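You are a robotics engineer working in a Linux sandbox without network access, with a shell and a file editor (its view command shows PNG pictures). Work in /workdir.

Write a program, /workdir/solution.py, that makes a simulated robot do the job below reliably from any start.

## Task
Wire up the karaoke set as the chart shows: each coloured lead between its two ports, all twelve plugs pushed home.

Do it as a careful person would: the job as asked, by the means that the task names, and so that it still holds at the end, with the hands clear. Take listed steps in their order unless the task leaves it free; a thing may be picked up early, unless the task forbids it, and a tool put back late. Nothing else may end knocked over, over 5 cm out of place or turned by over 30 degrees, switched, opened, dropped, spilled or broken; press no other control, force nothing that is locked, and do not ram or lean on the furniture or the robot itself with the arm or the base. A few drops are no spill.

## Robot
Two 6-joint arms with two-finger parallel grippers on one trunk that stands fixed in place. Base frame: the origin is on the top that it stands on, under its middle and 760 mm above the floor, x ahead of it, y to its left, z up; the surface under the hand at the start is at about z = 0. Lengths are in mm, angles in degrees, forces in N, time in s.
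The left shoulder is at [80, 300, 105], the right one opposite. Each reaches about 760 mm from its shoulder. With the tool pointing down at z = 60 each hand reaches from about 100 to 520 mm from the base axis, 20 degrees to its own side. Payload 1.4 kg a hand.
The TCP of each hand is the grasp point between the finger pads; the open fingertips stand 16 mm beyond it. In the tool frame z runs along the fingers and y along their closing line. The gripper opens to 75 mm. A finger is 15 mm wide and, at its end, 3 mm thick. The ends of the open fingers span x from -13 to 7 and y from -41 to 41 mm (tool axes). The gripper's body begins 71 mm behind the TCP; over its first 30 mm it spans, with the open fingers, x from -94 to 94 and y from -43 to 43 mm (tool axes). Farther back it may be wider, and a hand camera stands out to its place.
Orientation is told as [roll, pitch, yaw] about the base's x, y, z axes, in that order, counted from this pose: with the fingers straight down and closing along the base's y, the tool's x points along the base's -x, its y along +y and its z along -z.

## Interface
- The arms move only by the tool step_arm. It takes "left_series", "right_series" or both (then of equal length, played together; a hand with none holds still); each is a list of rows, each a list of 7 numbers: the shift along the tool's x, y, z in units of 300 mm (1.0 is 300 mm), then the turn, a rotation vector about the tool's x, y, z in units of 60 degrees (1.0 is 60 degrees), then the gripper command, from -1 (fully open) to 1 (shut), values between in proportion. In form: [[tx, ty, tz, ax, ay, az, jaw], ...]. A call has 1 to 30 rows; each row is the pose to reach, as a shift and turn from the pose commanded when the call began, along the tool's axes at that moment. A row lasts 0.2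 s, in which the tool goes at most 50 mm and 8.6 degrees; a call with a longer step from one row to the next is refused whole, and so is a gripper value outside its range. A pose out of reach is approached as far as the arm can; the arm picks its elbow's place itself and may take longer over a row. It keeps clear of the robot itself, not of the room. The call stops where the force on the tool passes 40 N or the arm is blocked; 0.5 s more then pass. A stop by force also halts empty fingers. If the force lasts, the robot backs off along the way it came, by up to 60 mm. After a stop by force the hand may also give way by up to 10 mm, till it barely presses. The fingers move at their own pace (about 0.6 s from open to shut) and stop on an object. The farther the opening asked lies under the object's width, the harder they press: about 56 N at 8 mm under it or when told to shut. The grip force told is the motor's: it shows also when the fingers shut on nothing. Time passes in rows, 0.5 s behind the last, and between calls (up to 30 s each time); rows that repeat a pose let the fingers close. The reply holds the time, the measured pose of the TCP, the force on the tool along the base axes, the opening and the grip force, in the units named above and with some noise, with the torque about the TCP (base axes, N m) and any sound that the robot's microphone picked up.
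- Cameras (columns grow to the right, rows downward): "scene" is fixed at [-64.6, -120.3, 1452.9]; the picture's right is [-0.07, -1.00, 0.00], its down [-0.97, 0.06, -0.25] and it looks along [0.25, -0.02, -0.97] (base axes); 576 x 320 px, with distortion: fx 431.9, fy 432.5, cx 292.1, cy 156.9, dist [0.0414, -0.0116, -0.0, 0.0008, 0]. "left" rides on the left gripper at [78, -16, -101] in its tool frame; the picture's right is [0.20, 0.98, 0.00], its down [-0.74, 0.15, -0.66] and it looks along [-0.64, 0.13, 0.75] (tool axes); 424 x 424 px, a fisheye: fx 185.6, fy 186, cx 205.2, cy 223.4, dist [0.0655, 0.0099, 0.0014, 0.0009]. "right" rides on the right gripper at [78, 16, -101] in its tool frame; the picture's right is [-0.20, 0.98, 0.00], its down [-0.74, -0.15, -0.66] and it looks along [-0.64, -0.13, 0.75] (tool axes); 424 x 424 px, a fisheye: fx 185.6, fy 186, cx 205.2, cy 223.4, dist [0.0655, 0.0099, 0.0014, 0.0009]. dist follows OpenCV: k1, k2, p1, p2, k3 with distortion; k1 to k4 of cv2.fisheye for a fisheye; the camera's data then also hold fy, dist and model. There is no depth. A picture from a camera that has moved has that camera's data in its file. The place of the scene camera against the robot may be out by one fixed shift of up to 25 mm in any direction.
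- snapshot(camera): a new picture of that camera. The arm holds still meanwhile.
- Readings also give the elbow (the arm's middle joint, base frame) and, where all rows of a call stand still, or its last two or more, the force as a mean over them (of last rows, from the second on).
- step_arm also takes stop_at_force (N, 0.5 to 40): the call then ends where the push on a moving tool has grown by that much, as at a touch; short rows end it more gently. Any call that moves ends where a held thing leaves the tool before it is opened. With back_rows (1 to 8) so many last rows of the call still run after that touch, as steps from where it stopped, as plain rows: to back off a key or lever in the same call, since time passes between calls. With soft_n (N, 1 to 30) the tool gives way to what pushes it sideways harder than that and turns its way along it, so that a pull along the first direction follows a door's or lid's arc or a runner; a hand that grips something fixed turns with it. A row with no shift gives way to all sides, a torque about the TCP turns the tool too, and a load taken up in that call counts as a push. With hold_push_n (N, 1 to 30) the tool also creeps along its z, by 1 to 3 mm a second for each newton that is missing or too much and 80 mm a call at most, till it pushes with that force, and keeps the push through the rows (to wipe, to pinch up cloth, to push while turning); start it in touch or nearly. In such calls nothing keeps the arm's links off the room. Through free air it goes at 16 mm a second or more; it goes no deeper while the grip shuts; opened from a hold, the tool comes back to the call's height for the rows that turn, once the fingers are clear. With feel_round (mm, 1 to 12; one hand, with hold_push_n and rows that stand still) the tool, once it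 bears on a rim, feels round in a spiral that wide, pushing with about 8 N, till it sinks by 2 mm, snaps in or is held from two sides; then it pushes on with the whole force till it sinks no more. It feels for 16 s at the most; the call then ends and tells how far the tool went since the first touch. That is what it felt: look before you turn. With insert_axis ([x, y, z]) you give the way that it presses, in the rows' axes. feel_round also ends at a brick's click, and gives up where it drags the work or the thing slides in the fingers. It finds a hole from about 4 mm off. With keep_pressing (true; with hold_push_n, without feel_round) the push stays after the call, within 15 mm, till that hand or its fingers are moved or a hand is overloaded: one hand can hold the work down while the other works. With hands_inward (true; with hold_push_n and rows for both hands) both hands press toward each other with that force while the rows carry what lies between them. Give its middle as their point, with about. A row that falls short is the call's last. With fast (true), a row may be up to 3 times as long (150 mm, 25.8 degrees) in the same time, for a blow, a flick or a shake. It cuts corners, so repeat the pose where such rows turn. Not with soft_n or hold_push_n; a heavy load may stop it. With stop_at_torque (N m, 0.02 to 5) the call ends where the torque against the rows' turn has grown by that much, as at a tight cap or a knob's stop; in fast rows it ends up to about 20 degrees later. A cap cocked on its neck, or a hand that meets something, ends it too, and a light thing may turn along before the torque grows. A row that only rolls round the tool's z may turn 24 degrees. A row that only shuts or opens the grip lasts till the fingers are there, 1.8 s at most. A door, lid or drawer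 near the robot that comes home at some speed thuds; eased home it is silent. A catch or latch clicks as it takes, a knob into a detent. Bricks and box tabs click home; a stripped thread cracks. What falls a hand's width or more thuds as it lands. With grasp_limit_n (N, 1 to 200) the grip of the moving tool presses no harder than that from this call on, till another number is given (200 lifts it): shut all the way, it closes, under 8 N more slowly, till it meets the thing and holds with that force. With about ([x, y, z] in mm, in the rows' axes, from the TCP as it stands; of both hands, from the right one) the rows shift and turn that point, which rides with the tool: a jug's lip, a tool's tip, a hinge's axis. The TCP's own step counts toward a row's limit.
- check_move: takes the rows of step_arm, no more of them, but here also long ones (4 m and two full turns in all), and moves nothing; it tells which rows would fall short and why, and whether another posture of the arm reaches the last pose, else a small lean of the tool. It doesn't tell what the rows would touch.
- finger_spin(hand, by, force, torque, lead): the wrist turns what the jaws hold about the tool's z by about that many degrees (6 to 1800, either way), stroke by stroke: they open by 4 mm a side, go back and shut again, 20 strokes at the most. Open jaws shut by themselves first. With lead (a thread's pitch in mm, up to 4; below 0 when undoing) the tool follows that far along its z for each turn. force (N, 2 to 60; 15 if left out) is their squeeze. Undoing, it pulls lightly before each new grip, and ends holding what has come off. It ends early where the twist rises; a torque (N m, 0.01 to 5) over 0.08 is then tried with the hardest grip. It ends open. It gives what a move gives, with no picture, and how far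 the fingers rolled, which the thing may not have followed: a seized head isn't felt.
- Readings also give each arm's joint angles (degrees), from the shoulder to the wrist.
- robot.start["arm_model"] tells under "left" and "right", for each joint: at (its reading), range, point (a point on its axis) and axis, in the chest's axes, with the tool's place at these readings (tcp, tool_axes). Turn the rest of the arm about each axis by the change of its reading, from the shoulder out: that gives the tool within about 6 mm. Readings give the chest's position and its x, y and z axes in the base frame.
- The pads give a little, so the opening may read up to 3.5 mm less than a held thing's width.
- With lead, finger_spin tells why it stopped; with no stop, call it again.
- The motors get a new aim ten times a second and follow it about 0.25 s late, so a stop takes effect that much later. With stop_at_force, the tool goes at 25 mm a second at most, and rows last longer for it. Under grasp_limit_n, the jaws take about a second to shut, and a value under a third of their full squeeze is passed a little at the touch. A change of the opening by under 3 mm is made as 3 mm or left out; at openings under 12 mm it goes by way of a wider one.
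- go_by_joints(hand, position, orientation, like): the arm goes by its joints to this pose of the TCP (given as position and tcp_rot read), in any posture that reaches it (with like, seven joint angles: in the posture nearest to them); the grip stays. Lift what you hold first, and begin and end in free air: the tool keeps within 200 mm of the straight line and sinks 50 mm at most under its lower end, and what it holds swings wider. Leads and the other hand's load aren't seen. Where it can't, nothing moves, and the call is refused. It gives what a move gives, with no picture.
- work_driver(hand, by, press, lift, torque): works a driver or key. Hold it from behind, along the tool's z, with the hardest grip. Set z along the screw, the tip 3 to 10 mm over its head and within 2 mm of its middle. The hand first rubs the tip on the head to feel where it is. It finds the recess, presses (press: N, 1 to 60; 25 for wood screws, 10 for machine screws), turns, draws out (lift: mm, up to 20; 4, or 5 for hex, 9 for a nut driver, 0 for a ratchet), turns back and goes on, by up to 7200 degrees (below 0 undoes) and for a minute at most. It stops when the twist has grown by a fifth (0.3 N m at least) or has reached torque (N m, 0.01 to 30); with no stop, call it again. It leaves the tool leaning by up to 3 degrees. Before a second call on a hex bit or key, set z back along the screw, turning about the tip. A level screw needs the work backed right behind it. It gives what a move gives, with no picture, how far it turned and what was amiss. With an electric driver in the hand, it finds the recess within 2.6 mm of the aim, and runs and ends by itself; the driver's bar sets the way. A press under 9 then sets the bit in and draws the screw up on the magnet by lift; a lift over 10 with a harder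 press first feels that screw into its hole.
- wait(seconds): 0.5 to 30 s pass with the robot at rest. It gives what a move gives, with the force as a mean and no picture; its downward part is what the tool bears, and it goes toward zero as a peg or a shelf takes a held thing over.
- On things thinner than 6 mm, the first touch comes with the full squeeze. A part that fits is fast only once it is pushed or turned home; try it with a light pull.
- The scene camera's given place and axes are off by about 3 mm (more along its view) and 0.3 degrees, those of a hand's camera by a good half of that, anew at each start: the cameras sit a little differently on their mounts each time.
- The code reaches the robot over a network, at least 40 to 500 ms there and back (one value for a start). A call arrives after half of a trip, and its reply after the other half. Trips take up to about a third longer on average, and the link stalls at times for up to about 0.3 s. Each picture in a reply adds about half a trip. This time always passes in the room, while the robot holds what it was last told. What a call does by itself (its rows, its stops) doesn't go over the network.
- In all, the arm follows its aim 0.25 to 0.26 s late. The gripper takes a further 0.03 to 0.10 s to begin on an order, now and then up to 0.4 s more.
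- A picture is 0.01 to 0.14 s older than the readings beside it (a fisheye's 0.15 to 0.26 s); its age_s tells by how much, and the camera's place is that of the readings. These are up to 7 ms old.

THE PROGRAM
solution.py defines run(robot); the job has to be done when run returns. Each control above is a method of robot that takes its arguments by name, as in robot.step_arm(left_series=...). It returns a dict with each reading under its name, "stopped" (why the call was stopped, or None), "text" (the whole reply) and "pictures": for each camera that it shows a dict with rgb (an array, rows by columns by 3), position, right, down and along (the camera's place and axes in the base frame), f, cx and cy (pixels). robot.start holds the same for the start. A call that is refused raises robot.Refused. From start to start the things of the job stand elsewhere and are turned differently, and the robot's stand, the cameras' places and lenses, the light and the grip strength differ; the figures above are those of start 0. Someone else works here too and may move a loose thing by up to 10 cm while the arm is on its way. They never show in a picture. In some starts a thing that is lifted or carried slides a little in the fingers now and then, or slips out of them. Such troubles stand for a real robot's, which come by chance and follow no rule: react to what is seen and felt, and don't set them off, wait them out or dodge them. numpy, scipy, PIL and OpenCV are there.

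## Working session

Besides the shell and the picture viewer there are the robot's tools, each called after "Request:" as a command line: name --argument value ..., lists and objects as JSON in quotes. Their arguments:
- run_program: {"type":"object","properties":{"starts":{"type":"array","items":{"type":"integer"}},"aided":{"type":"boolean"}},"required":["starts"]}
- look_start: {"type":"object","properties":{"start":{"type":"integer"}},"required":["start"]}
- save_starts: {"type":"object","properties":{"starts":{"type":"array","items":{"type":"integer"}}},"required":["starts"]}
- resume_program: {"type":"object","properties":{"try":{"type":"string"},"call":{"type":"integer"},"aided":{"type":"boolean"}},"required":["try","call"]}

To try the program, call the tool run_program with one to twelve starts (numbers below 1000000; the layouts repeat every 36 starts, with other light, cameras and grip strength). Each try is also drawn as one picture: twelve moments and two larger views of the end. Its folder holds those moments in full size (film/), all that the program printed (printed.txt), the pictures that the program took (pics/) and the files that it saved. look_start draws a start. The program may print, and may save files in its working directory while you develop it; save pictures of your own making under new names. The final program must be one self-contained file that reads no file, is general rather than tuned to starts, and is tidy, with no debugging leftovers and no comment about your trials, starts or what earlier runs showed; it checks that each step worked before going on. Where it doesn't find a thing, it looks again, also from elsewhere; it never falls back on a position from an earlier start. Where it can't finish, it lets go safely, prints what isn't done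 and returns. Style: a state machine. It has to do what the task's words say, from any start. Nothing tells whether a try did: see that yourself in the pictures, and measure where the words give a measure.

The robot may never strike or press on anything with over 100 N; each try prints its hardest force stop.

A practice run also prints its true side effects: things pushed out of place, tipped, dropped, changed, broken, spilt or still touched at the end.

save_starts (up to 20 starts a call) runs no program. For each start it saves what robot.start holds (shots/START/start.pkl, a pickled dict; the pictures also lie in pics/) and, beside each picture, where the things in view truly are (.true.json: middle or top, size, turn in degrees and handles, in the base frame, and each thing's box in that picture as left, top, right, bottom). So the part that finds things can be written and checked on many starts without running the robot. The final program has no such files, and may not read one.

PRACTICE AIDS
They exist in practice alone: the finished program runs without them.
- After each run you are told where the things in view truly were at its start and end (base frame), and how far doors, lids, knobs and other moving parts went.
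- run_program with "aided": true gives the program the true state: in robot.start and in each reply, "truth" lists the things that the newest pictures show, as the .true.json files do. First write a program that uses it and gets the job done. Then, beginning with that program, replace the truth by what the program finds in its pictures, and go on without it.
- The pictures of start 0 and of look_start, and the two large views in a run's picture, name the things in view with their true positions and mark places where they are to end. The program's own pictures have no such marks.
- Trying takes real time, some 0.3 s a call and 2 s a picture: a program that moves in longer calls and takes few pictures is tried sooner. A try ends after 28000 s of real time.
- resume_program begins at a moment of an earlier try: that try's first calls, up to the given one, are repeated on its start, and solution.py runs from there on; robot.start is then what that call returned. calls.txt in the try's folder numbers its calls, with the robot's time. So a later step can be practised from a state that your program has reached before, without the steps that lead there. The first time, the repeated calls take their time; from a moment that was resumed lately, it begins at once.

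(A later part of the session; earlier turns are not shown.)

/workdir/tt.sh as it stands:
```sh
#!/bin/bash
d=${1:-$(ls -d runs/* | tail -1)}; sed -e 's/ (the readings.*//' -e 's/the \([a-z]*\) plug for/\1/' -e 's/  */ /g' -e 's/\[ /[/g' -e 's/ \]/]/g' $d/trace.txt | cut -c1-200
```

```bash
cd /workdir; cat t38.py; ./tt.sh runs/054_start41 | grep -n "MUSIC R\|red" | head -40; python t38.py 054_start41 MIXER 229 302 894 902 928 1084
```

```text
from rv import *
import sys,sol
R=Run(sys.argv[1]); name=sys.argv[2]; ims=[]; calls=list(map(int,sys.argv[3:]))
j=R.state(calls[0]); b=j.boxes[name]; P=b.panel; S=4
last={}
om=Box._marks
def marks(s,view,blind,radius):
    o=om(s,view,blind,radius); last['m']=o; return o
Box._marks=marks
for i,c in enumerate(calls):
    v=R.view(c,j); im=canvas(v,S)
    def dr(b,col): poly(im,v.project(b.place([(-P.half_width,P.foot),(0,P.foot),(P.half_width,P.foot),(P.half_width,40),(P.half_width,P.top),(-P.half_width,P.top),(-P.half_width,40)])),S,col,closed=True); dots(im,v.project(b.place([(0,0)])),S,col)
    dr(b,(0,0,255))
    ok=j.note_box(b,v) if i==0 else j.track_box(v)
    dr(b,(0,255,0))
    for pl,ray,w in last['m'][0]: dots(im,v.project([v.eye+100*ray]),S,(0,255,255))
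    print(v.call,ok,b.pose,np.sqrt(np.diag(b.covariance)),'share %.2f'%b.share,'score %.1f'%last['m'][1],[tuple(np.round(m[0]).astype(int).tolist()) for m in last['m'][0]])
    ims.append(crop(im,v,b.pose[:3],S,300))
cv2.imwrite('v/a.png',mont(ims,2))
58: 142 LOCATE red MIXER MUSIC R right
59: 155 PICK red MIXER MUSIC R right tilt 20 0 15 0 [244.7 -229.9 5.4 -0.7 -5.1] spot [295. -217.9]
61: 163 LAY_DOWN red MIXER MUSIC R right
62: 169 LOCATE red MIXER MUSIC R right
63: 173 PICK red MIXER MUSIC R right tilt 46 0 15 8.0 [292. -219.1 5. -1.6 -1.3] spot None
65: 181 CARRY red MIXER MUSIC R right
67: 187 ENTER red MIXER MUSIC R right
74: 196 PUSH red MIXER MUSIC R right
81: 202 BACK_OFF red MIXER MUSIC R right
86: 205 ENTER red MIXER MUSIC R right
94: 216 PUSH red MIXER MUSIC R right
102: 225 VERIFY red MIXER MUSIC R right
103: 229 measure MUSIC R True 0.0 seen 0.1 sharp 0.13 True [355.1 -142.7 1.6]
134: 302 measure MUSIC R True 0.0 seen 0.0 sharp 0.13 True [355.9 -142.7 1.9]
181: 467 measure MUSIC R True 0.0 seen 1.5 sharp 0.17 True [355.6 -141.6 1.8]
277: 650 LOCATE red MUSIC R right
278: 654 PICK red MUSIC R right tilt 46 0 15 8.0 [233.1 -502.3 5.6 -0.5 -54.8] spot None
280: 662 CARRY red MUSIC R right
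282: 668 ENTER red MUSIC R right
289: 677 PUSH red MUSIC R right
297: 686 VERIFY red MUSIC R right
398: 898 VERIFY red MIXER MUSIC R right
399: 902 measure MUSIC R True 9.5 seen 9.5 sharp 0.09 False [355. -141.5 2.1]
401: 902 REGRIP red MIXER MUSIC R right
404: 911 PUSH red MIXER MUSIC R right
415: 924 VERIFY red MIXER MUSIC R right
417: 928 measure MUSIC R True 3.0 seen 3.0 sharp 0.08 False [356.2 -142.7 1.9]
420: 928 REGRIP red MIXER MUSIC R right
423: 937 PUSH red MIXER MUSIC R right
434: 950 VERIFY red MIXER MUSIC R right
436: 954 measure MUSIC R True 2.5 seen 2.5 sharp 0.10 False [356.2 -142.7 1.9]
439: 954 REGRIP red MIXER MUSIC R right
442: 962 PUSH red MIXER MUSIC R right
453: 975 VERIFY red MIXER MUSIC R right
455: 979 measure MUSIC R True 1.7 seen 1.7 sharp 0.13 False [356.4 -142.6 2.]
458: 979 REGRIP red MIXER MUSIC R right
461: 988 PUSH red MIXER MUSIC R right
472:1001 VERIFY red MIXER MUSIC R right
474:1005 measure MUSIC R False 1.9 seen 11.3 sharp 0.02 False [356.6 -142.6 2.]
475:1009 measure MUSIC R True 1.8 seen 1.8 sharp 0.10 False [355.5 -141.3 2.2]
229 True [ 355.1 -142.7   30.2   -0.1    0.2    1.6] [0.2 0.1 0.1 0.1 0.2 0.1] share 0.95 score 18.5 [(-100, 0), (-100, 0), (-20, 0), (-20, 0), (20, 0), (20, 0), (100, 0), (100, 0), (-39, 52), (-39, 52), (-20, 52), (-20, 52), (0, 52), (0, 52), (19, 52), (19, 52), (38, 52), (38, 52), (-109, 17), (-109, 17), (-92, 17), (-92, 17), (-69, 17), (-69, 17), (-52, 17), (-52, 17), (-29, 17), (-29, 17), (-12, 17), (-12, 17), (11, 17), (11, 17), (28, 17), (28, 17), (51, 17), (51, 17), (69, 17), (69, 17), (91, 17), (91, 17), (109, 17), (109, 17), (-112, 64), (-91, 64), (-71, 64), (-51, -24), (-51, 64), (-30, -24), (-30, 64), (-10, -24), (-10, 64), (10, -24), (10, 64), (30, -24), (91, -24), (112, -24), (124, -12), (-124,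 10), (124, 10), (-124, 30), (124, 30), (-124, 52), (124, 52)]
302 True [ 355.9 -142.7   30.1   -0.    -0.1    1.9] [0.2 0.1 0.2 0.1 0.2 0.1] share 0.94 score 17.6 [(-100, 0), (-100, 0), (-20, 0), (-20, 0), (20, 0), (20, 0), (-39, 52), (-39, 52), (-20, 52), (-20, 52), (0, 52), (0, 52), (19, 52), (19, 52), (38, 52), (38, 52), (-109, 17), (-109, 17), (-92, 17), (-92, 17), (-69, 17), (-69, 17), (-52, 17), (-52, 17), (-29, 17), (-29, 17), (-12, 17), (-12, 17), (11, 17), (11, 17), (28, 17), (28, 17), (51, 17), (51, 17), (69, 17), (69, 17), (91, 17), (91, 17), (109, 17), (109, 17), (-112, 64), (-91, 64), (-71, 64), (-51, -24), (-51, 64), (-30, -24), (-30, 64), (-10, -24), (-10, 64), (10, -24), (10, 64), (30, -24), (30, 64), (51, 64), (124, -12), (-124, 10), (124, 10), (-124, 30), (-124, 52)]
894 True [ 355.2 -140.7   30.    -0.1   -1.3    2. ] [0.2 0.1 0.1 0.1 0.4 0.1] share 0.93 score 14.6 [(20, 0), (20, 0), (-39, 52), (-39, 52), (-20, 52), (-20, 52), (0, 52), (0, 52), (38, 52), (38, 52), (-109, 17), (-109, 17), (-92, 17), (-92, 17), (-69, 17), (-69, 17), (-52, 17), (-52, 17), (-29, 17), (-29, 17), (-12, 17), (-12, 17), (11, 17), (11, 17), (28, 17), (28, 17), (51, 17), (51, 17), (69, 17), (69, 17), (91, 17), (91, 17), (109, 17), (109, 17), (-112, 64), (-91, -24), (-91, 64), (-71, 64), (-10, 64), (10, -24), (51, 64), (71, 64), (91, 64), (112, 64), (-124, 10), (-124, 30), (-124, 52)]
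902 True [ 355.1 -141.4   30.    -0.    -0.7    2.1] [0.2 0.1 0.2 0.1 0.3 0.1] share 0.94 score 15.7 [(-100, 0), (20, 0), (20, 0), (-39, 52), (-39, 52), (-20, 52), (-20, 52), (0, 52), (0, 52), (19, 52), (19, 52), (38, 52), (38, 52), (-109, 17), (-109, 17), (-92, 17), (-92, 17), (-69, 17), (-69, 17), (-52, 17), (-52, 17), (-29, 17), (-29, 17), (-12, 17), (-12, 17), (11, 17), (11, 17), (28, 17), (28, 17), (51, 17), (51, 17), (69, 17), (69, 17), (91, 17), (91, 17), (109, 17), (109, 17), (-112, 64), (-91, 64), (-71, 64), (-51, 64), (-30, 64), (-10, 64), (10, 64), (71, 64), (-124, 10), (124, 52)]
928 True [ 356.3 -142.7   29.9    0.    -0.7    1.9] [0.2 0.1 0.1 0.1 0.3 0.1] share 0.94 score 15.2 [(-100, 0), (-100, 0), (20, 0), (20, 0), (-39, 52), (-39, 52), (-20, 52), (-20, 52), (0, 52), (0, 52), (19, 52), (19, 52), (-109, 17), (-109, 17), (-92, 17), (-92, 17), (-69, 17), (-69, 17), (-52, 17), (-52, 17), (-29, 17), (-29, 17), (-12, 17), (-12, 17), (11, 17), (11, 17), (28, 17), (28, 17), (51, 17), (51, 17), (69, 17), (69, 17), (91, 17), (91, 17), (109, 17), (109, 17), (-112, 64), (-91, 64), (-71, 64), (-51, 64), (-30, 64), (-10, 64), (10, 64), (-124, 10), (124, 10), (124, 52)]
1084 True [ 357.  -142.8   30.1   -0.1   -0.3    2.1] [0.2 0.1 0.1 0.1 0.3 0.1] share 0.94 score 16.0 [(-100, 0), (-100, 0), (20, 0), (20, 0), (-39, 52), (-39, 52), (-20, 52), (-20, 52), (0, 52), (0, 52), (19, 52), (19, 52), (38, 52), (38, 52), (-109, 17), (-109, 17), (-92, 17), (-92, 17), (-69, 17), (-69, 17), (-52, 17), (-52, 17), (-29, 17), (-29, 17), (-12, 17), (-12, 17), (11, 17), (11, 17), (28, 17), (28, 17), (51, 17), (51, 17), (69, 17), (69, 17), (91, 17), (91, 17), (109, 17), (109, 17), (-112, 64), (-91, 64), (-71, 64), (-51, 64), (-30, 64), (-10, -24), (-10, 64), (10, 64), (-124, 10), (124, 10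), (124, 52)]
```

View /workdir/v/a.png

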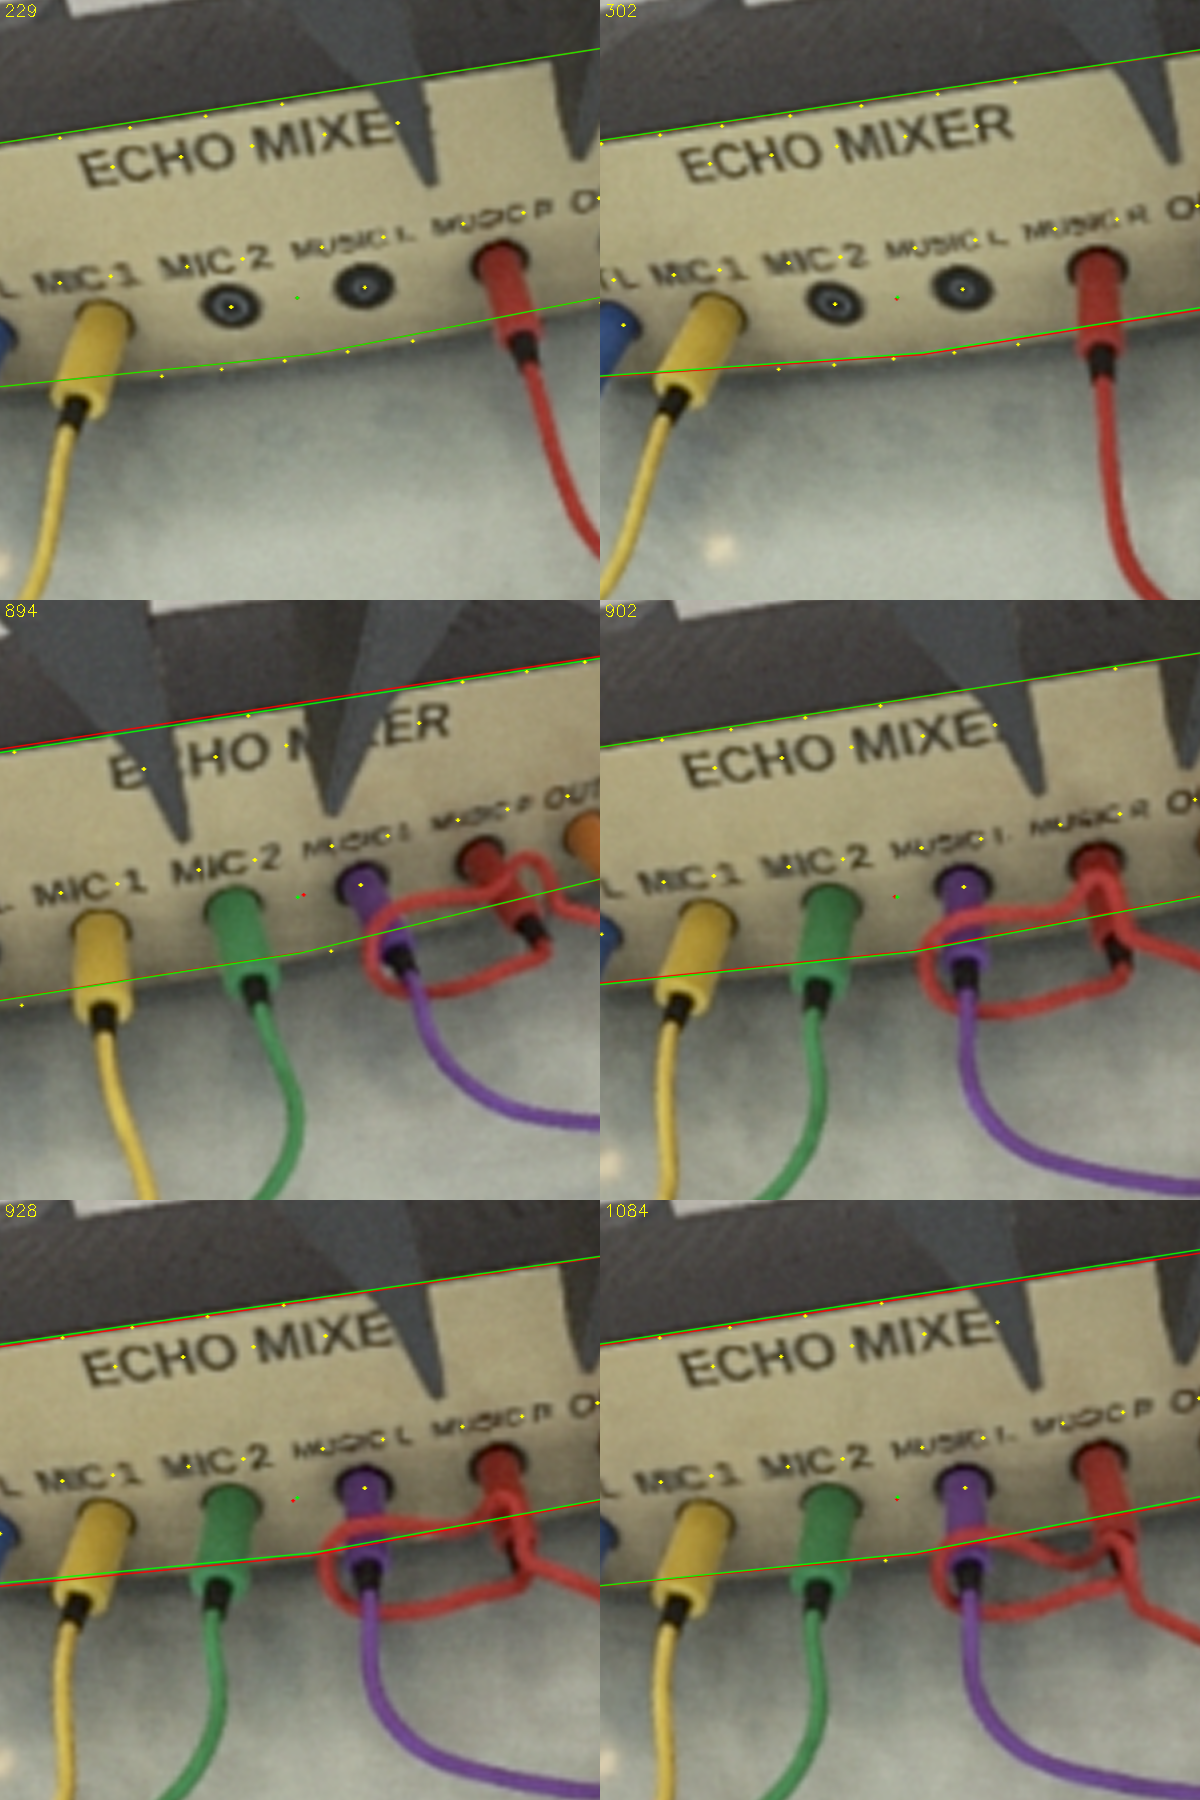

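```bash
cd /workdir; cat src/40_plugs.py; cat t60.py
```

```text
# ---------------------------------------------------------------- the plugs

BODY_LENGTH, BOOT_LENGTH = 32.0, 10.0
SMALL_PLUGS = ("purple", "red")
EDGE_BIAS = -0.3  # pixels by which a plug's outline shows beyond its true one
DROOP = 0.8  # degrees by which a plug's tip sinks once it hangs in the fingers
HAND_FRAME = tool_axes(45, 0)


class Plug:
    """A plug. The pose is the middle of its coloured body, then its pitch and yaw."""

    def __init__(self, colour, pose):
        self.colour, self.label = colour, COLOURS.index(colour) + 1
        self.radius, self.pin = (6.0, 14.0) if colour in SMALL_PLUGS else (7.5, 30.0)
        self.pose = np.array(pose, float)
        self.covariance = np.diag([20.0, 20, 1.5, 1.5, 10]) ** 2
        self.seen_from = None

    @staticmethod
    def direction(pose):
        return heading(pose[4]) * math.cos(math.radians(pose[3])) + UP * math.sin(math.radians(pose[3]))

    @property
    def middle(self):
        return self.pose[:3]

    @property
    def yaw(self):
        return self.pose[4]

    @property
    def dip(self):
        """How far the plug surely points downward, as it does where its cord lies on another."""
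        return max(-self.pose[3] - 1, 0)

    @property
    def axis(self):
        return self.direction(self.pose)

    @property
    def tip(self):
        return self.middle + self.axis * (BODY_LENGTH / 2 + self.pin)

    def sample(self, view, image, along, across):
        """What an image holds on a grid that lies through the plug's axis and faces the camera."""
        axis = self.axis
        aside = unit(np.cross(axis, self.middle - view.eye))
        grid = self.middle + np.array(along)[:, None, None] * axis + np.array(across)[:, None] * aside
        return view.sample(image, view.project(grid))

    def likeness(self, view):
        """How well the body matches the picture, from 0 to 1."""
        def share(along, across):
            return np.mean(self.sample(view, view.colour, along, across) == self.label)

        body = share([-13, -6, 0, 6, 13], self.radius * np.array([-0.6, 0, 0.6]))
        beside = share([-10, -3, 3, 10], [-self.radius - 3, self.radius + 3])
        return body * (1 - 0.7 * beside) * (1 - 0.5 * share([-23, 23], [-3, 3]))

    def forwardness(self, view):
        """Above 0 if the black boot and the coloured cord are at the rear, below 0 if the pin is."""
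        vivid = self._vividness(view)

        def rearness(way):
            cord = self.sample(view, vivid, way * np.arange(29, 40, 2), np.arange(-4, 5)).max(axis=1).mean()
            boot = self.sample(view, view.grey, way * np.arange(20, 25), [-1, 0, 1]).mean()
            return cord - boot / TABLE_TONE.mean()

        return rearness(-1) - rearness(1)

    def track(self, view, reach, least_share=0.42):
        """Corrects the pose by the body's outline, looking up to reach pixels off. Tells whether enough of it shows."""
        stiffness = np.linalg.cholesky(np.linalg.inv(self.covariance + self._drift(view))).T
        pose = self.pose
        for radius in (reach, 3, 2):
            along, offsets, tangents = self._outline(view, pose)
            if len(along) < 10:
                return False

            def outline(at):
                return at[:3] + along[:, None] * self.direction(at) + offsets

            pixels = view.project(outline(pose))
            normals = unit((view.project(outline(pose) + 0.1 * tangents) - pixels)[:, ::-1] * [1, -1])
            normals *= np.sign(np.sum(normals * (view.project(outline(pose) + 0.1 * offsets) - pixels), axis=1))[:, None]
            shifts = self._edges(view, pixels, normals, radius)
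            found = ~np.isnan(shifts)
            if found.sum() < max(8, 0.4 * len(found)):
                return False

            def misfit(at):
                return (np.sum((view.project(outline(at)) - pixels) * normals, axis=1) + at[5] - shifts)[found] / 0.3

            def prior(at):
                return np.append(stiffness @ (at[:5] - self.pose), (at[5] - EDGE_BIAS) / 0.2)

            fit, spread, rest = robust_fit(misfit, prior, np.append(pose, 0))
            pose = fit[:5]
        if np.sum(np.abs(rest) < 2.5) < least_share * len(found):
            return False
        self.pose, self.covariance, self.seen_from = pose, spread[:5, :5], view.eye
        return True

    def colour_end(self, view, starts, way, steps):
        """How far along a way from some points the plug's colour fades most steeply, and how steeply."""
        pixels = view.project(np.array(starts)[:, None] + steps[:, None] * way)
        vivid = view.sample(self._vividness(view), pixels).mean(axis=0)
        fading = -np.gradient(vivid, steps)
        peaks = [at for at in range(1, len(steps) - 1)
                 if fading[at - 1] < fading[at] >= fading[at + 1] and vivid[:max(at - 4, 1)].min() > 0.1]
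        if not peaks:
            return 0.0, 0.0
        best = max(peaks, key=lambda at: fading[at])
        return steps[best] + (steps[1] - steps[0]) * peak_offset(*fading[best - 1:best + 2]), fading[best]

    def _drift(self, view):
        """How much less certain the pose has become since the last picture."""
        moved = 0 if self.seen_from is None else np.linalg.norm(view.eye - self.seen_from)
        return np.diag([0.3 + 0.015 * moved] * 3 + [0.2 + 0.005 * moved] * 2) ** 2

    def _vividness(self, view):
        """How much of the plug's colour each pixel has: 0 where it is grey, about 1 on the plug."""
        colours = self.sample(view, view.rgb, np.arange(-15, 16, 3), np.arange(-8, 9)).reshape(-1, 3)
        labels = self.sample(view, view.colour, np.arange(-15, 16, 3), np.arange(-8, 9)).ravel()
        colour = np.average(colours, axis=0, weights=(labels == self.label) + 1e-6)
        tint = colour - colour.mean()
        return view.rgb @ np.float32(tint / (tint @ tint + 1e-3))

    def _rim(self, view, pose, points):
        """Takes points as (along the axis, angle from the camera's side, whether on a straight edge).

        Gives how far along the axis they lie, how far off it, and which way the outline runs there."""
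        axis = self.direction(pose)
        aside = unit(np.cross(axis, view.eye - pose[:3]))
        along, angle, straight = (np.array(column)[:, None] for column in zip(*points))
        offsets = self.radius * (np.cos(angle) * np.cross(aside, axis) + np.sin(angle) * aside)
        return along[:, 0], offsets, np.where(straight, axis, np.cross(axis, unit(offsets)))

    def _outline(self, view, pose):
        """The part of the body's silhouette that is in sight, as _rim gives it."""
        axis, sight = self.direction(pose), view.eye - pose[:3]
        height = np.linalg.norm(np.cross(axis, sight))
        limb = math.acos(min(1.0, self.radius / height))
        points = []
        for end in (-BODY_LENGTH / 2, BODY_LENGTH / 2):
            faces_eye = (sight @ axis - end) * end > 0
            points += [(end, angle, False) for angle in np.radians(np.arange(-172.5, 180, 15))
                       if (abs(angle) > limb) == faces_eye]
        count = int(10 * height / np.linalg.norm(sight))
        points += [(at, angle, True) for at in np.linspace(-16, 16, count + 2)[1:-1] for angle in (-limb, limb)]
        along, offsets, tangents = self._rim(view, pose, points)
        places = pose[:3] + along[:, None] * axis + offsets
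        boot = pose[:3] - (BODY_LENGTH / 2 + np.linspace(0, BOOT_LENGTH, 6))[:, None] * axis - view.eye
        keep = (view.sample(view.hidden, view.project(places)[None])[0] == 0) & (
            np.linalg.norm(np.cross(unit(places - view.eye)[:, None], boot), axis=2).min(axis=1) > 4.5)
        return along[keep], offsets[keep], tangents[keep]

    def _edges(self, view, pixels, normals, radius):
        """How far along each normal the plug's colour ends, or nan."""
        shifts = np.full(len(pixels), np.nan)
        steps = np.arange(-radius - 2, radius + 2.1, 0.25)
        places = pixels[:, None] + steps[:, None] * normals[:, None]
        inside = view.sample(view.colour, places) == self.label
        change = np.gradient(view.sample(view.rgb, places), axis=1)
        sharpness = np.linalg.norm(change - 0.7 * change.mean(axis=2, keepdims=True), axis=2)
        for index, (flags, profile) in enumerate(zip(inside, sharpness)):
            ends = [at for at in range(7, len(steps) - 8) if flags[at - 5:at + 1].all() and not flags[at + 1:at + 6].any()]
            if ends:
                end = min(ends, key=lambda at: abs(steps[at]))
                best = end - 6 + int(np.argmax(profile[end - 6:end + 7]))
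                if abs(best - end) < 6:
                    shifts[index] = steps[best] + 0.25 * peak_offset(*profile[best - 1:best + 2])
        return shifts


class HeldPlug(Plug):
    """A plug between the fingers, posed as if the tool stood at the origin with the axes HAND_FRAME.

    The camera sees its rear face and, just above that, the top of its front end."""

    def __init__(self, plug, position, axes, aside):
        swing = HAND_FRAME @ axes.T
        x, _, z = swing @ (plug.middle - position)
        pitch = math.degrees(math.asin((swing @ heading(plug.yaw))[2])) - plug.dip - DROOP
        super().__init__(plug.colour, [x, aside, z, pitch, 0])
        self.sightings = 0

    @property
    def rear(self):
        return self.middle - self.axis * BODY_LENGTH / 2

    def in_room(self, point, position, axes):
        return position + axes @ HAND_FRAME.T @ point

    def tool_pose(self, tip, way, roll):
        """The tool's pose that puts the plug's tip at a place and its axis along a level way, rolled about that."""
        axes = turn(roll * way) @ turn([0, 0, yaw_of(way)]) @ turn([0, self.pose[3], 0]) @ turn([0, 0, -self.yaw]) @ HAND_FRAME
        return tip - self.in_room(self.tip, 0, axes), axes

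    def track(self, view, reach, least_share=0.42):
        """Finds the rear face, up to reach mm off, and the pitch from how high the front end shows above it."""
        view = copy.copy(view)
        view.shift(np.zeros(3), HAND_FRAME)
        before, self.covariance, self.seen_from = self.pose, np.diag([0.0, 3, 3, 0, 0]) ** 2, None
        shifts = np.array(list(product([0], *[np.arange(-reach, reach + 0.1, 0.5)] * 2)))
        vivid, ring = self._vividness(view), self._outline(view, before)[1]
        labels = view.sample(view.colour, view.project(self.rear + np.array([0.6 * ring, 0.8 * ring])))
        if np.mean((labels > 0) & (labels != self.label)) > 0.3:
            return False
        inner, outer = (view.sample(vivid, view.project(self.rear + shifts[:, None] + ring * (1 + margin / self.radius)))
                        for margin in (-0.7, 0.7))
        self.pose = before + [*shifts[np.clip(inner - outer, 0, 0.3).sum(axis=1).argmax()], 0, 0]
        if not super().track(view, 2, least_share):
            self.pose = before
            return False
        rear = self.rear
        sight = rear + self.radius * UP - view.eye
        starts = [rear + [BODY_LENGTH, aside, self.radius] for aside in (-1.5, 0, 1.5)]
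        rise, sharpness = self.colour_end(view, starts, UP, np.arange(BODY_LENGTH * sight[2] / sight[0] + 2, 5, 0.25))
        if sharpness > 0.2:
            self.sightings += 1
            pitch = math.degrees((rise + EDGE_BIAS) / BODY_LENGTH)
            self.pose[3] += (pitch - self.pose[3]) / min(self.sightings + 2, 4)
            self.pose[:3] = rear + self.axis * BODY_LENGTH / 2
        return True

    def _drift(self, view):
        return 1e-4 * np.eye(5)

    def _outline(self, view, pose):
        return self._rim(view, pose, [(-BODY_LENGTH / 2, angle, False) for angle in np.radians(np.arange(-142.5, 150, 15))])

    def _edges(self, view, pixels, normals, radius):
        """Where along each normal the tint fades most steeply, or nan."""
        steps = np.arange(-radius - 0.5, radius + 0.6, 0.25)
        vivid = view.sample(self._vividness(view), pixels[:, None] + steps[:, None] * normals[:, None])
        shifts = np.full(len(pixels), np.nan)
        for index, fading in enumerate(-4 * np.gradient(vivid, axis=1)):
            best = int(np.argmax(fading))
            if 0 < best < len(steps) - 1 and fading[best] > 0.08:
                shifts[index] = steps[best] + 0.25 * peak_offset(*fading[best - 1:best + 2])
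        return shifts


def find_plugs(view, colours=COLOURS):
    """The plugs that lie on the table in a picture."""
    plugs = []
    for colour in colours:
        model = Plug(colour, np.zeros(5))
        mask = np.uint8((view.colour == model.label) & (view.hidden == 0))
        inset = cv2.distanceTransform(cv2.morphologyEx(mask, cv2.MORPH_CLOSE, disc(1)), cv2.DIST_L2, 5)
        rows, columns = np.nonzero(inset > 1.5)
        rays = view.ray(np.column_stack([columns, rows]))
        ranges = (model.radius - view.eye[2]) / np.minimum(rays[:, 2], -1e-3)
        thick = (ranges < 400) & ((inset[rows, columns] - 0.3) * ranges / view.focal[0] > 0.6 * model.radius)
        cores = np.zeros_like(mask)
        cores[rows[thick], columns[thick]] = 1
        count, pieces = cv2.connectedComponents(cv2.dilate(cores, disc(1)))
        for piece in range(1, count):
            chosen = thick & (pieces[rows, columns] == piece)
            middle = view.eye + np.mean(rays[chosen] * ranges[chosen, None], axis=0)
            trials = [Plug(colour, [*(middle + shift * heading(yaw)), 0, yaw])
                      for yaw in range(-80, 91, 10) for shift in (0, -4, 4, -8, 8)]
            plug = max(trials, key=lambda trial: trial.likeness(view))
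            if plug.likeness(view) < 0.5 or not plug.track(view, 4, least_share=0.68) or plug.likeness(view) < 0.65:
                continue
            if plug.sample(view, view.hidden, [-30, 0, 30], [0]).any():
                continue
            if plug.forwardness(view) < 0:
                plug.pose[3:] = -plug.pose[3], plug.yaw - math.copysign(180, plug.yaw)
            if all(np.linalg.norm(plug.middle - other.middle) > 12 for other in plugs):
                plugs.append(plug)
    return plugs


from rv import *
R=Run('052_start127')
for c,lab,bn in ((509,'L','MUSIC'),(513,'L','MUSIC'),(684,'R','MUSIC')):
    j=R.state(505 if c<600 else 680); v=R.view(c,j); s=[s for s in j.sockets if s.box.name==bn and s.label==lab][0]
    print(c,j.note_box(s.box,v),s.measure(v,j.others(s.box)),s.gap,s.home)
from t50 import survey_views
vs=survey_views('052_start44'); sg=[(v,b) for v in vs for b in find_boxes(v,list(PANELS))]
a=agreed(sg); print(len(sg),len(a)); print({n:b.pose[[0,1,5]] for n,b in calibrate(list({v.arm.side:v.arm for v in vs}.values()),a).items()})
```

```bash
cd /workdir; ./tt.sh runs/054_start41 | sed -n 132,185p | cut -c1-200; cat src/20_view.py
```

```text
 298 VERIFY orange MIXER OUT R right
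 302 measure OUT R True 0.0 seen 0.1 sharp 0.10 True [355.9 -142.7 1.9]
 302 measure MUSIC R True 0.0 seen 0.0 sharp 0.13 True [355.9 -142.7 1.9]
 302 LOCATE purple MIXER MUSIC L right
 391 PICK purple MIXER MUSIC L right tilt -15 0 15 0 [222.8 -272.6 5.5 -0.7 6.2] spot [325. -320.6]
 398 hold [13.4 1.1 -11.7 39.8 0.] 11.0 f [2. -2. 11.]
 399 LAY_DOWN purple MIXER MUSIC L right
 405 LOCATE purple MIXER MUSIC L right
 409 PICK purple MIXER MUSIC L right tilt 46 0 15 8.0 [309.6 -297.8 5.4 -0.9 -3.] spot None
 417 hold [13.9 1.1 -9. -1.3 0.] 10.8 f [-1. -0. 3.]
 418 CARRY purple MIXER MUSIC L right
 424 gap 15.3 side 17.9 up -17.5 box [355.9 -138.3 30.1 2.1] held [0.6 -8.7 -1.6 0.] f [0. -2. 0.]
 424 ENTER purple MIXER MUSIC L right
 426 gap 7.9 side 11.3 up -0.8 box [356.3 -137.8 29.2 2.3] held [1. -9.1 -1.8 0.] f [1. -2. 1.]
 428 gap 5.7 side 9.7 up 2.0 box [355.9 -137.1 29.1 2.4] held [0.9 -9.1 -1.8 -0.] f [1. -3. 2.]
 430 gap 5.3 side 9.2 up 1.9 box [355.9 -136.9 29. 2.4] held [0.8 -9.4 -1.7 0.] f [-1. -4. 1.]
 432 gap 3.3 side 8.3 up 5.3 box [355.8 -136.6 29.4 2.4] held [0.8 -8.8 -2.1 0.] f [-3. -6. 3.]
 433 P2.0 > 3.2 side 7.0 up 3.9 f [-4. -8. 1.]
 434 gap 3.4 side 7.6 up 4.5 box [356. -136.1 29.5 2.4] held [0.8 -9.4 -1.9 0.] f [-4. -8. 1.]
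 434 BACK_OFF purple MIXER MUSIC L right
 435 T0.0 > 9.8 side 5.2 up -0.7 f [0. -3. 1.]
 436 seen -9.5 miss 4.6 [355.8 -136.8 2.4] True
 437 seen -4.6 miss 4.6 [355.8 -136.8 2.5] True
 437 gap 9.6 side 4.6 up -1.4 box [355.8 -136.8 29.2 2.5] held [0.7 -9.1 -1.8 0.] f [0. -3. 1.]
 437 ENTER purple MIXER MUSIC L right
 439 gap 9.5 side 4.1 up -2.2 box [355.2 -136.3 28.9 2.5] held [1.1 -9.3 -1.8 0.] f [2. -5. 1.]
 441 gap 8.9 side 4.0 up -0.6 box [355.4 -136.5 29. 2.5] held [0.8 -8.8 -1.6 0.] f [1. -4. 1.]
 443 gap 9.2 side 3.9 up -0.4 box [355.3 -136.3 29. 2.5] held [0.9 -8.9 -1.7 0.] f [2. -5. 3.]
 445 gap 4.6 side 3.5 up 2.4 box [355.4 -136.1 29.1 2.5] held [0.8 -8.8 -1.8 0.] f [1. -6. 1.]
 446 P2.0 > 3.2 side 2.7 up -0.1 f [-0. -7. 2.]
 447 gap 3.5 side 2.7 up 0.1 box [355.6 -135.9 29.5 2.4] held [0.9 -8.7 -1.9 0.] f [-0. -7. 2.]
 448 P3.5 > 3.3 side 2.5 up 0.1 f [-1. -6. 2.]
 448 PUSH purple MIXER MUSIC L right
 449 T6.0 > -1.5 side -1.0 up -0.9 f [0. -3. -2.]
 450 seen 5.9 miss 1.2 [356.2 -135.9 2.4] True
 451 T6.0 > -4.8 side -1.1 up -0.7 f [-3. -4. -0.]
 452 seen 9.4 miss 1.1 [356.5 -135.7 2.3] True
 453 T6.0 > -6.1 side -0.7 up -0.7 f [-3. -3. 3.]
 454 seen 10.9 miss 0.8 [356.5 -135.6 2.3] True
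 455 T6.0 > -7.0 side -0.8 up -0.5 f [-5. -3. 2.]
 456 seen 11.8 miss 1.0 [356.6 -135.5 2.3] True
 457 T7.0 > -8.1 side -0.9 up -0.5 f [-6. -3. 2.]
 458 seen 12.9 miss 0.8 [356.7 -135.3 2.3] True
 459 ! None snap []
 459 T8.0 > -9.8 side -0.5 up -0.7 f [-7. -4. 2.]
 460 T6.0 > -10.5 side -0.8 up -0.2 f [-5. -4. 2.]
 463 VERIFY purple MIXER MUSIC L right
 467 note MIXER True [356.7 -135.3 30.1 2.3] [355.6 -141.6 30.1 0.1 -0.1 1.8]
 467 measure MUSIC L True 0.0 seen -1.6 sharp 0.24 True [355.6 -141.6 1.8]
 467 measure MUSIC R True 0.0 seen 1.5 sharp 0.17 True [355.6 -141.6 1.8]
 467 LOCATE green MIXER MIC 2 right
 471 PICK green MIXER MIC 2 right tilt 46 0 15 8.0 [292.3 4.2 6.9 -1.5 7.1] spot None
 478 TROUBLE the fingers do not hold green MIXER MIC 2 by its body
 478 RECOVER green MIXER MIC 2 right
# ---------------------------------------------------------------- pictures

TABLE_TONE = np.array([140.0, 143.0, 128.0])
HUES = {"red": 3, "orange": 24, "yellow": 46, "green": 127, "blue": 220, "purple": 275}
LEAST_SATURATION = {"red": 0.45, "orange": 0.5, "yellow": 0.5, "green": 0.28, "blue": 0.38, "purple": 0.22}
COLOURS = list(HUES)
FINGER_PARTS = [
    [(5, 0, 17.5), (5, 3, 17.5), (-7, 0, 16), (-7, 3, 16), (4, 0, -7), (4, 9, -7), (-24, 0, -7), (-24, 4, -7)],
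    [(4, 0, -7), (4, 9, -7), (-24, 0, -7), (-24, 4, -7), (5, 3, -52), (5, 25, -52), (-45, 0, -34),
     (-45, 8, -34), (5, 26, -68), (-60, 0, -45)],
]


class View:
    """A hand camera's picture, placed where the arm's readings say that it was taken."""

    def __init__(self, picture, position, axes, opening):
        self.tool_position, self.tool_axes = position, axes
        self.eye = np.array(picture["position"], float)
        left, _, right = np.linalg.svd(np.array([picture[name] for name in ("right", "down", "along")], float).T)
        self.axes = left @ right
        self.focal = np.array([picture["f"], picture["fy"]])
        self.centre = np.array([picture["cx"], picture["cy"]])
        self.lens = np.poly1d([*picture["dist"][::-1], 1.0])
        rgb = np.asarray(picture["rgb"], np.float32)
        pixels = np.dstack(np.meshgrid(np.arange(rgb.shape[1]), np.arange(rgb.shape[0])))
        self.hidden = self._gripper_mask(pixels, opening)
        self.rgb = self._balanced(rgb, pixels)
        self.grey = self.rgb.mean(axis=2)
        self.colour = self._colour_labels()

    def shift(self, position, axes):
        """Places the picture anew, given a better pose of the tool."""
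        swing = axes @ self.tool_axes.T
        self.eye, self.axes = position + swing @ (self.eye - self.tool_position), swing @ self.axes
        self.tool_position, self.tool_axes = position, axes

    def project(self, points):
        seen = (np.asarray(points, float) - self.eye) @ self.axes
        aside = np.hypot(seen[..., 0], seen[..., 1]) + 1e-9
        angle = np.arctan2(aside, seen[..., 2])
        return seen[..., :2] * (angle * self.lens(angle ** 2) / aside)[..., None] * self.focal + self.centre

    def ray(self, pixels):
        flat = (np.asarray(pixels, float) - self.centre) / self.focal
        radius = np.hypot(flat[..., 0], flat[..., 1]) + 1e-9
        angles = np.linspace(0, 1.8, 2000)
        angle = np.interp(radius, angles * self.lens(angles ** 2), angles)
        seen = np.concatenate([flat * (np.sin(angle) / radius)[..., None], np.cos(angle)[..., None]], axis=-1)
        return seen @ self.axes.T

    @staticmethod
    def sample(image, pixels):
        smooth = image.dtype == np.float32
        return cv2.remap(image, pixels.astype(np.float32), None, cv2.INTER_CUBIC if smooth else cv2.INTER_NEAREST,
                         borderMode=cv2.BORDER_REPLICATE)

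    def cover(self, mask, corners):
        """Paints the outline of a convex body into mask."""
        outline = cv2.convexHull(np.int32(np.round(self.project(between(corners)) * 8)))
        cv2.fillConvexPoly(mask, outline, 1, cv2.LINE_8, 3)

    def _gripper_mask(self, pixels, opening):
        """Marks the pixels that show the hand itself or lie outside the lens's circle."""
        mask = np.uint8(np.linalg.norm(pixels - self.centre, axis=2) > 1.21 * self.focal[0])
        mask[[0, -1]] = mask[:, [0, -1]] = 1
        half = max(38, opening / 2 + 20)
        parts = [(np.array(part) + [0, opening / 2, 0]) * [1, side, 1] for part in FINGER_PARTS for side in (1, -1)]
        parts.append(list(product((2, -94), (half, -half), (-65, -85))))
        parts.append(list(product((-14, -74), (32, -32), (-80, -220))))
        for part in parts:
            self.cover(mask, self.tool_position + np.array(part) @ self.tool_axes.T)
        return cv2.dilate(mask, disc(2))

    def _balanced(self, rgb, pixels):
        """Takes out the camera's brightness and colour cast, going by the table top."""
        thinned = np.s_[::4, ::4]
        table = (self.ray(pixels[thinned])[..., 2] < -0.6) & (self.hidden[thinned] == 0)
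        tones = rgb[thinned][table]
        tones = tones[tones.sum(axis=1) > 0.6 * np.percentile(tones.sum(axis=1), 70)]
        return rgb * np.float32(TABLE_TONE / np.maximum(np.median(tones, axis=0), 1))

    def _colour_labels(self):
        """Per pixel, 1 + the index of the lead colour that it shows, or 0."""
        hue, saturation, value = cv2.split(cv2.cvtColor(cv2.GaussianBlur(self.rgb, (0, 0), 0.6), cv2.COLOR_RGB2HSV))
        off = np.abs((hue[..., None] - np.float32(list(HUES.values())) + 180) % 360 - 180)
        nearest = off.argmin(axis=2)
        needed = np.array([LEAST_SATURATION[colour] for colour in COLOURS])[nearest]
        vivid = (saturation > needed) & (saturation * value > 18) & (off.min(axis=2) < 30)
        return np.uint8(np.where(vivid, nearest + 1, 0))
```

```bash
cd /workdir; cat t37.py; python t37.py 054_start41 306 393 409 411 421 424
```

```text
from rv import *
import sys
R=Run(sys.argv[1]); ims=[]
for c in map(int,sys.argv[2:]):
    v=R.view(c); im=canvas(v,1.5)[::-1,::-1].copy(); cv2.putText(im,str(v.call),(4,16),0,.55,(0,255,255),1); ims.append(im)
cv2.imwrite('v/a.png',mont(ims,2))
```

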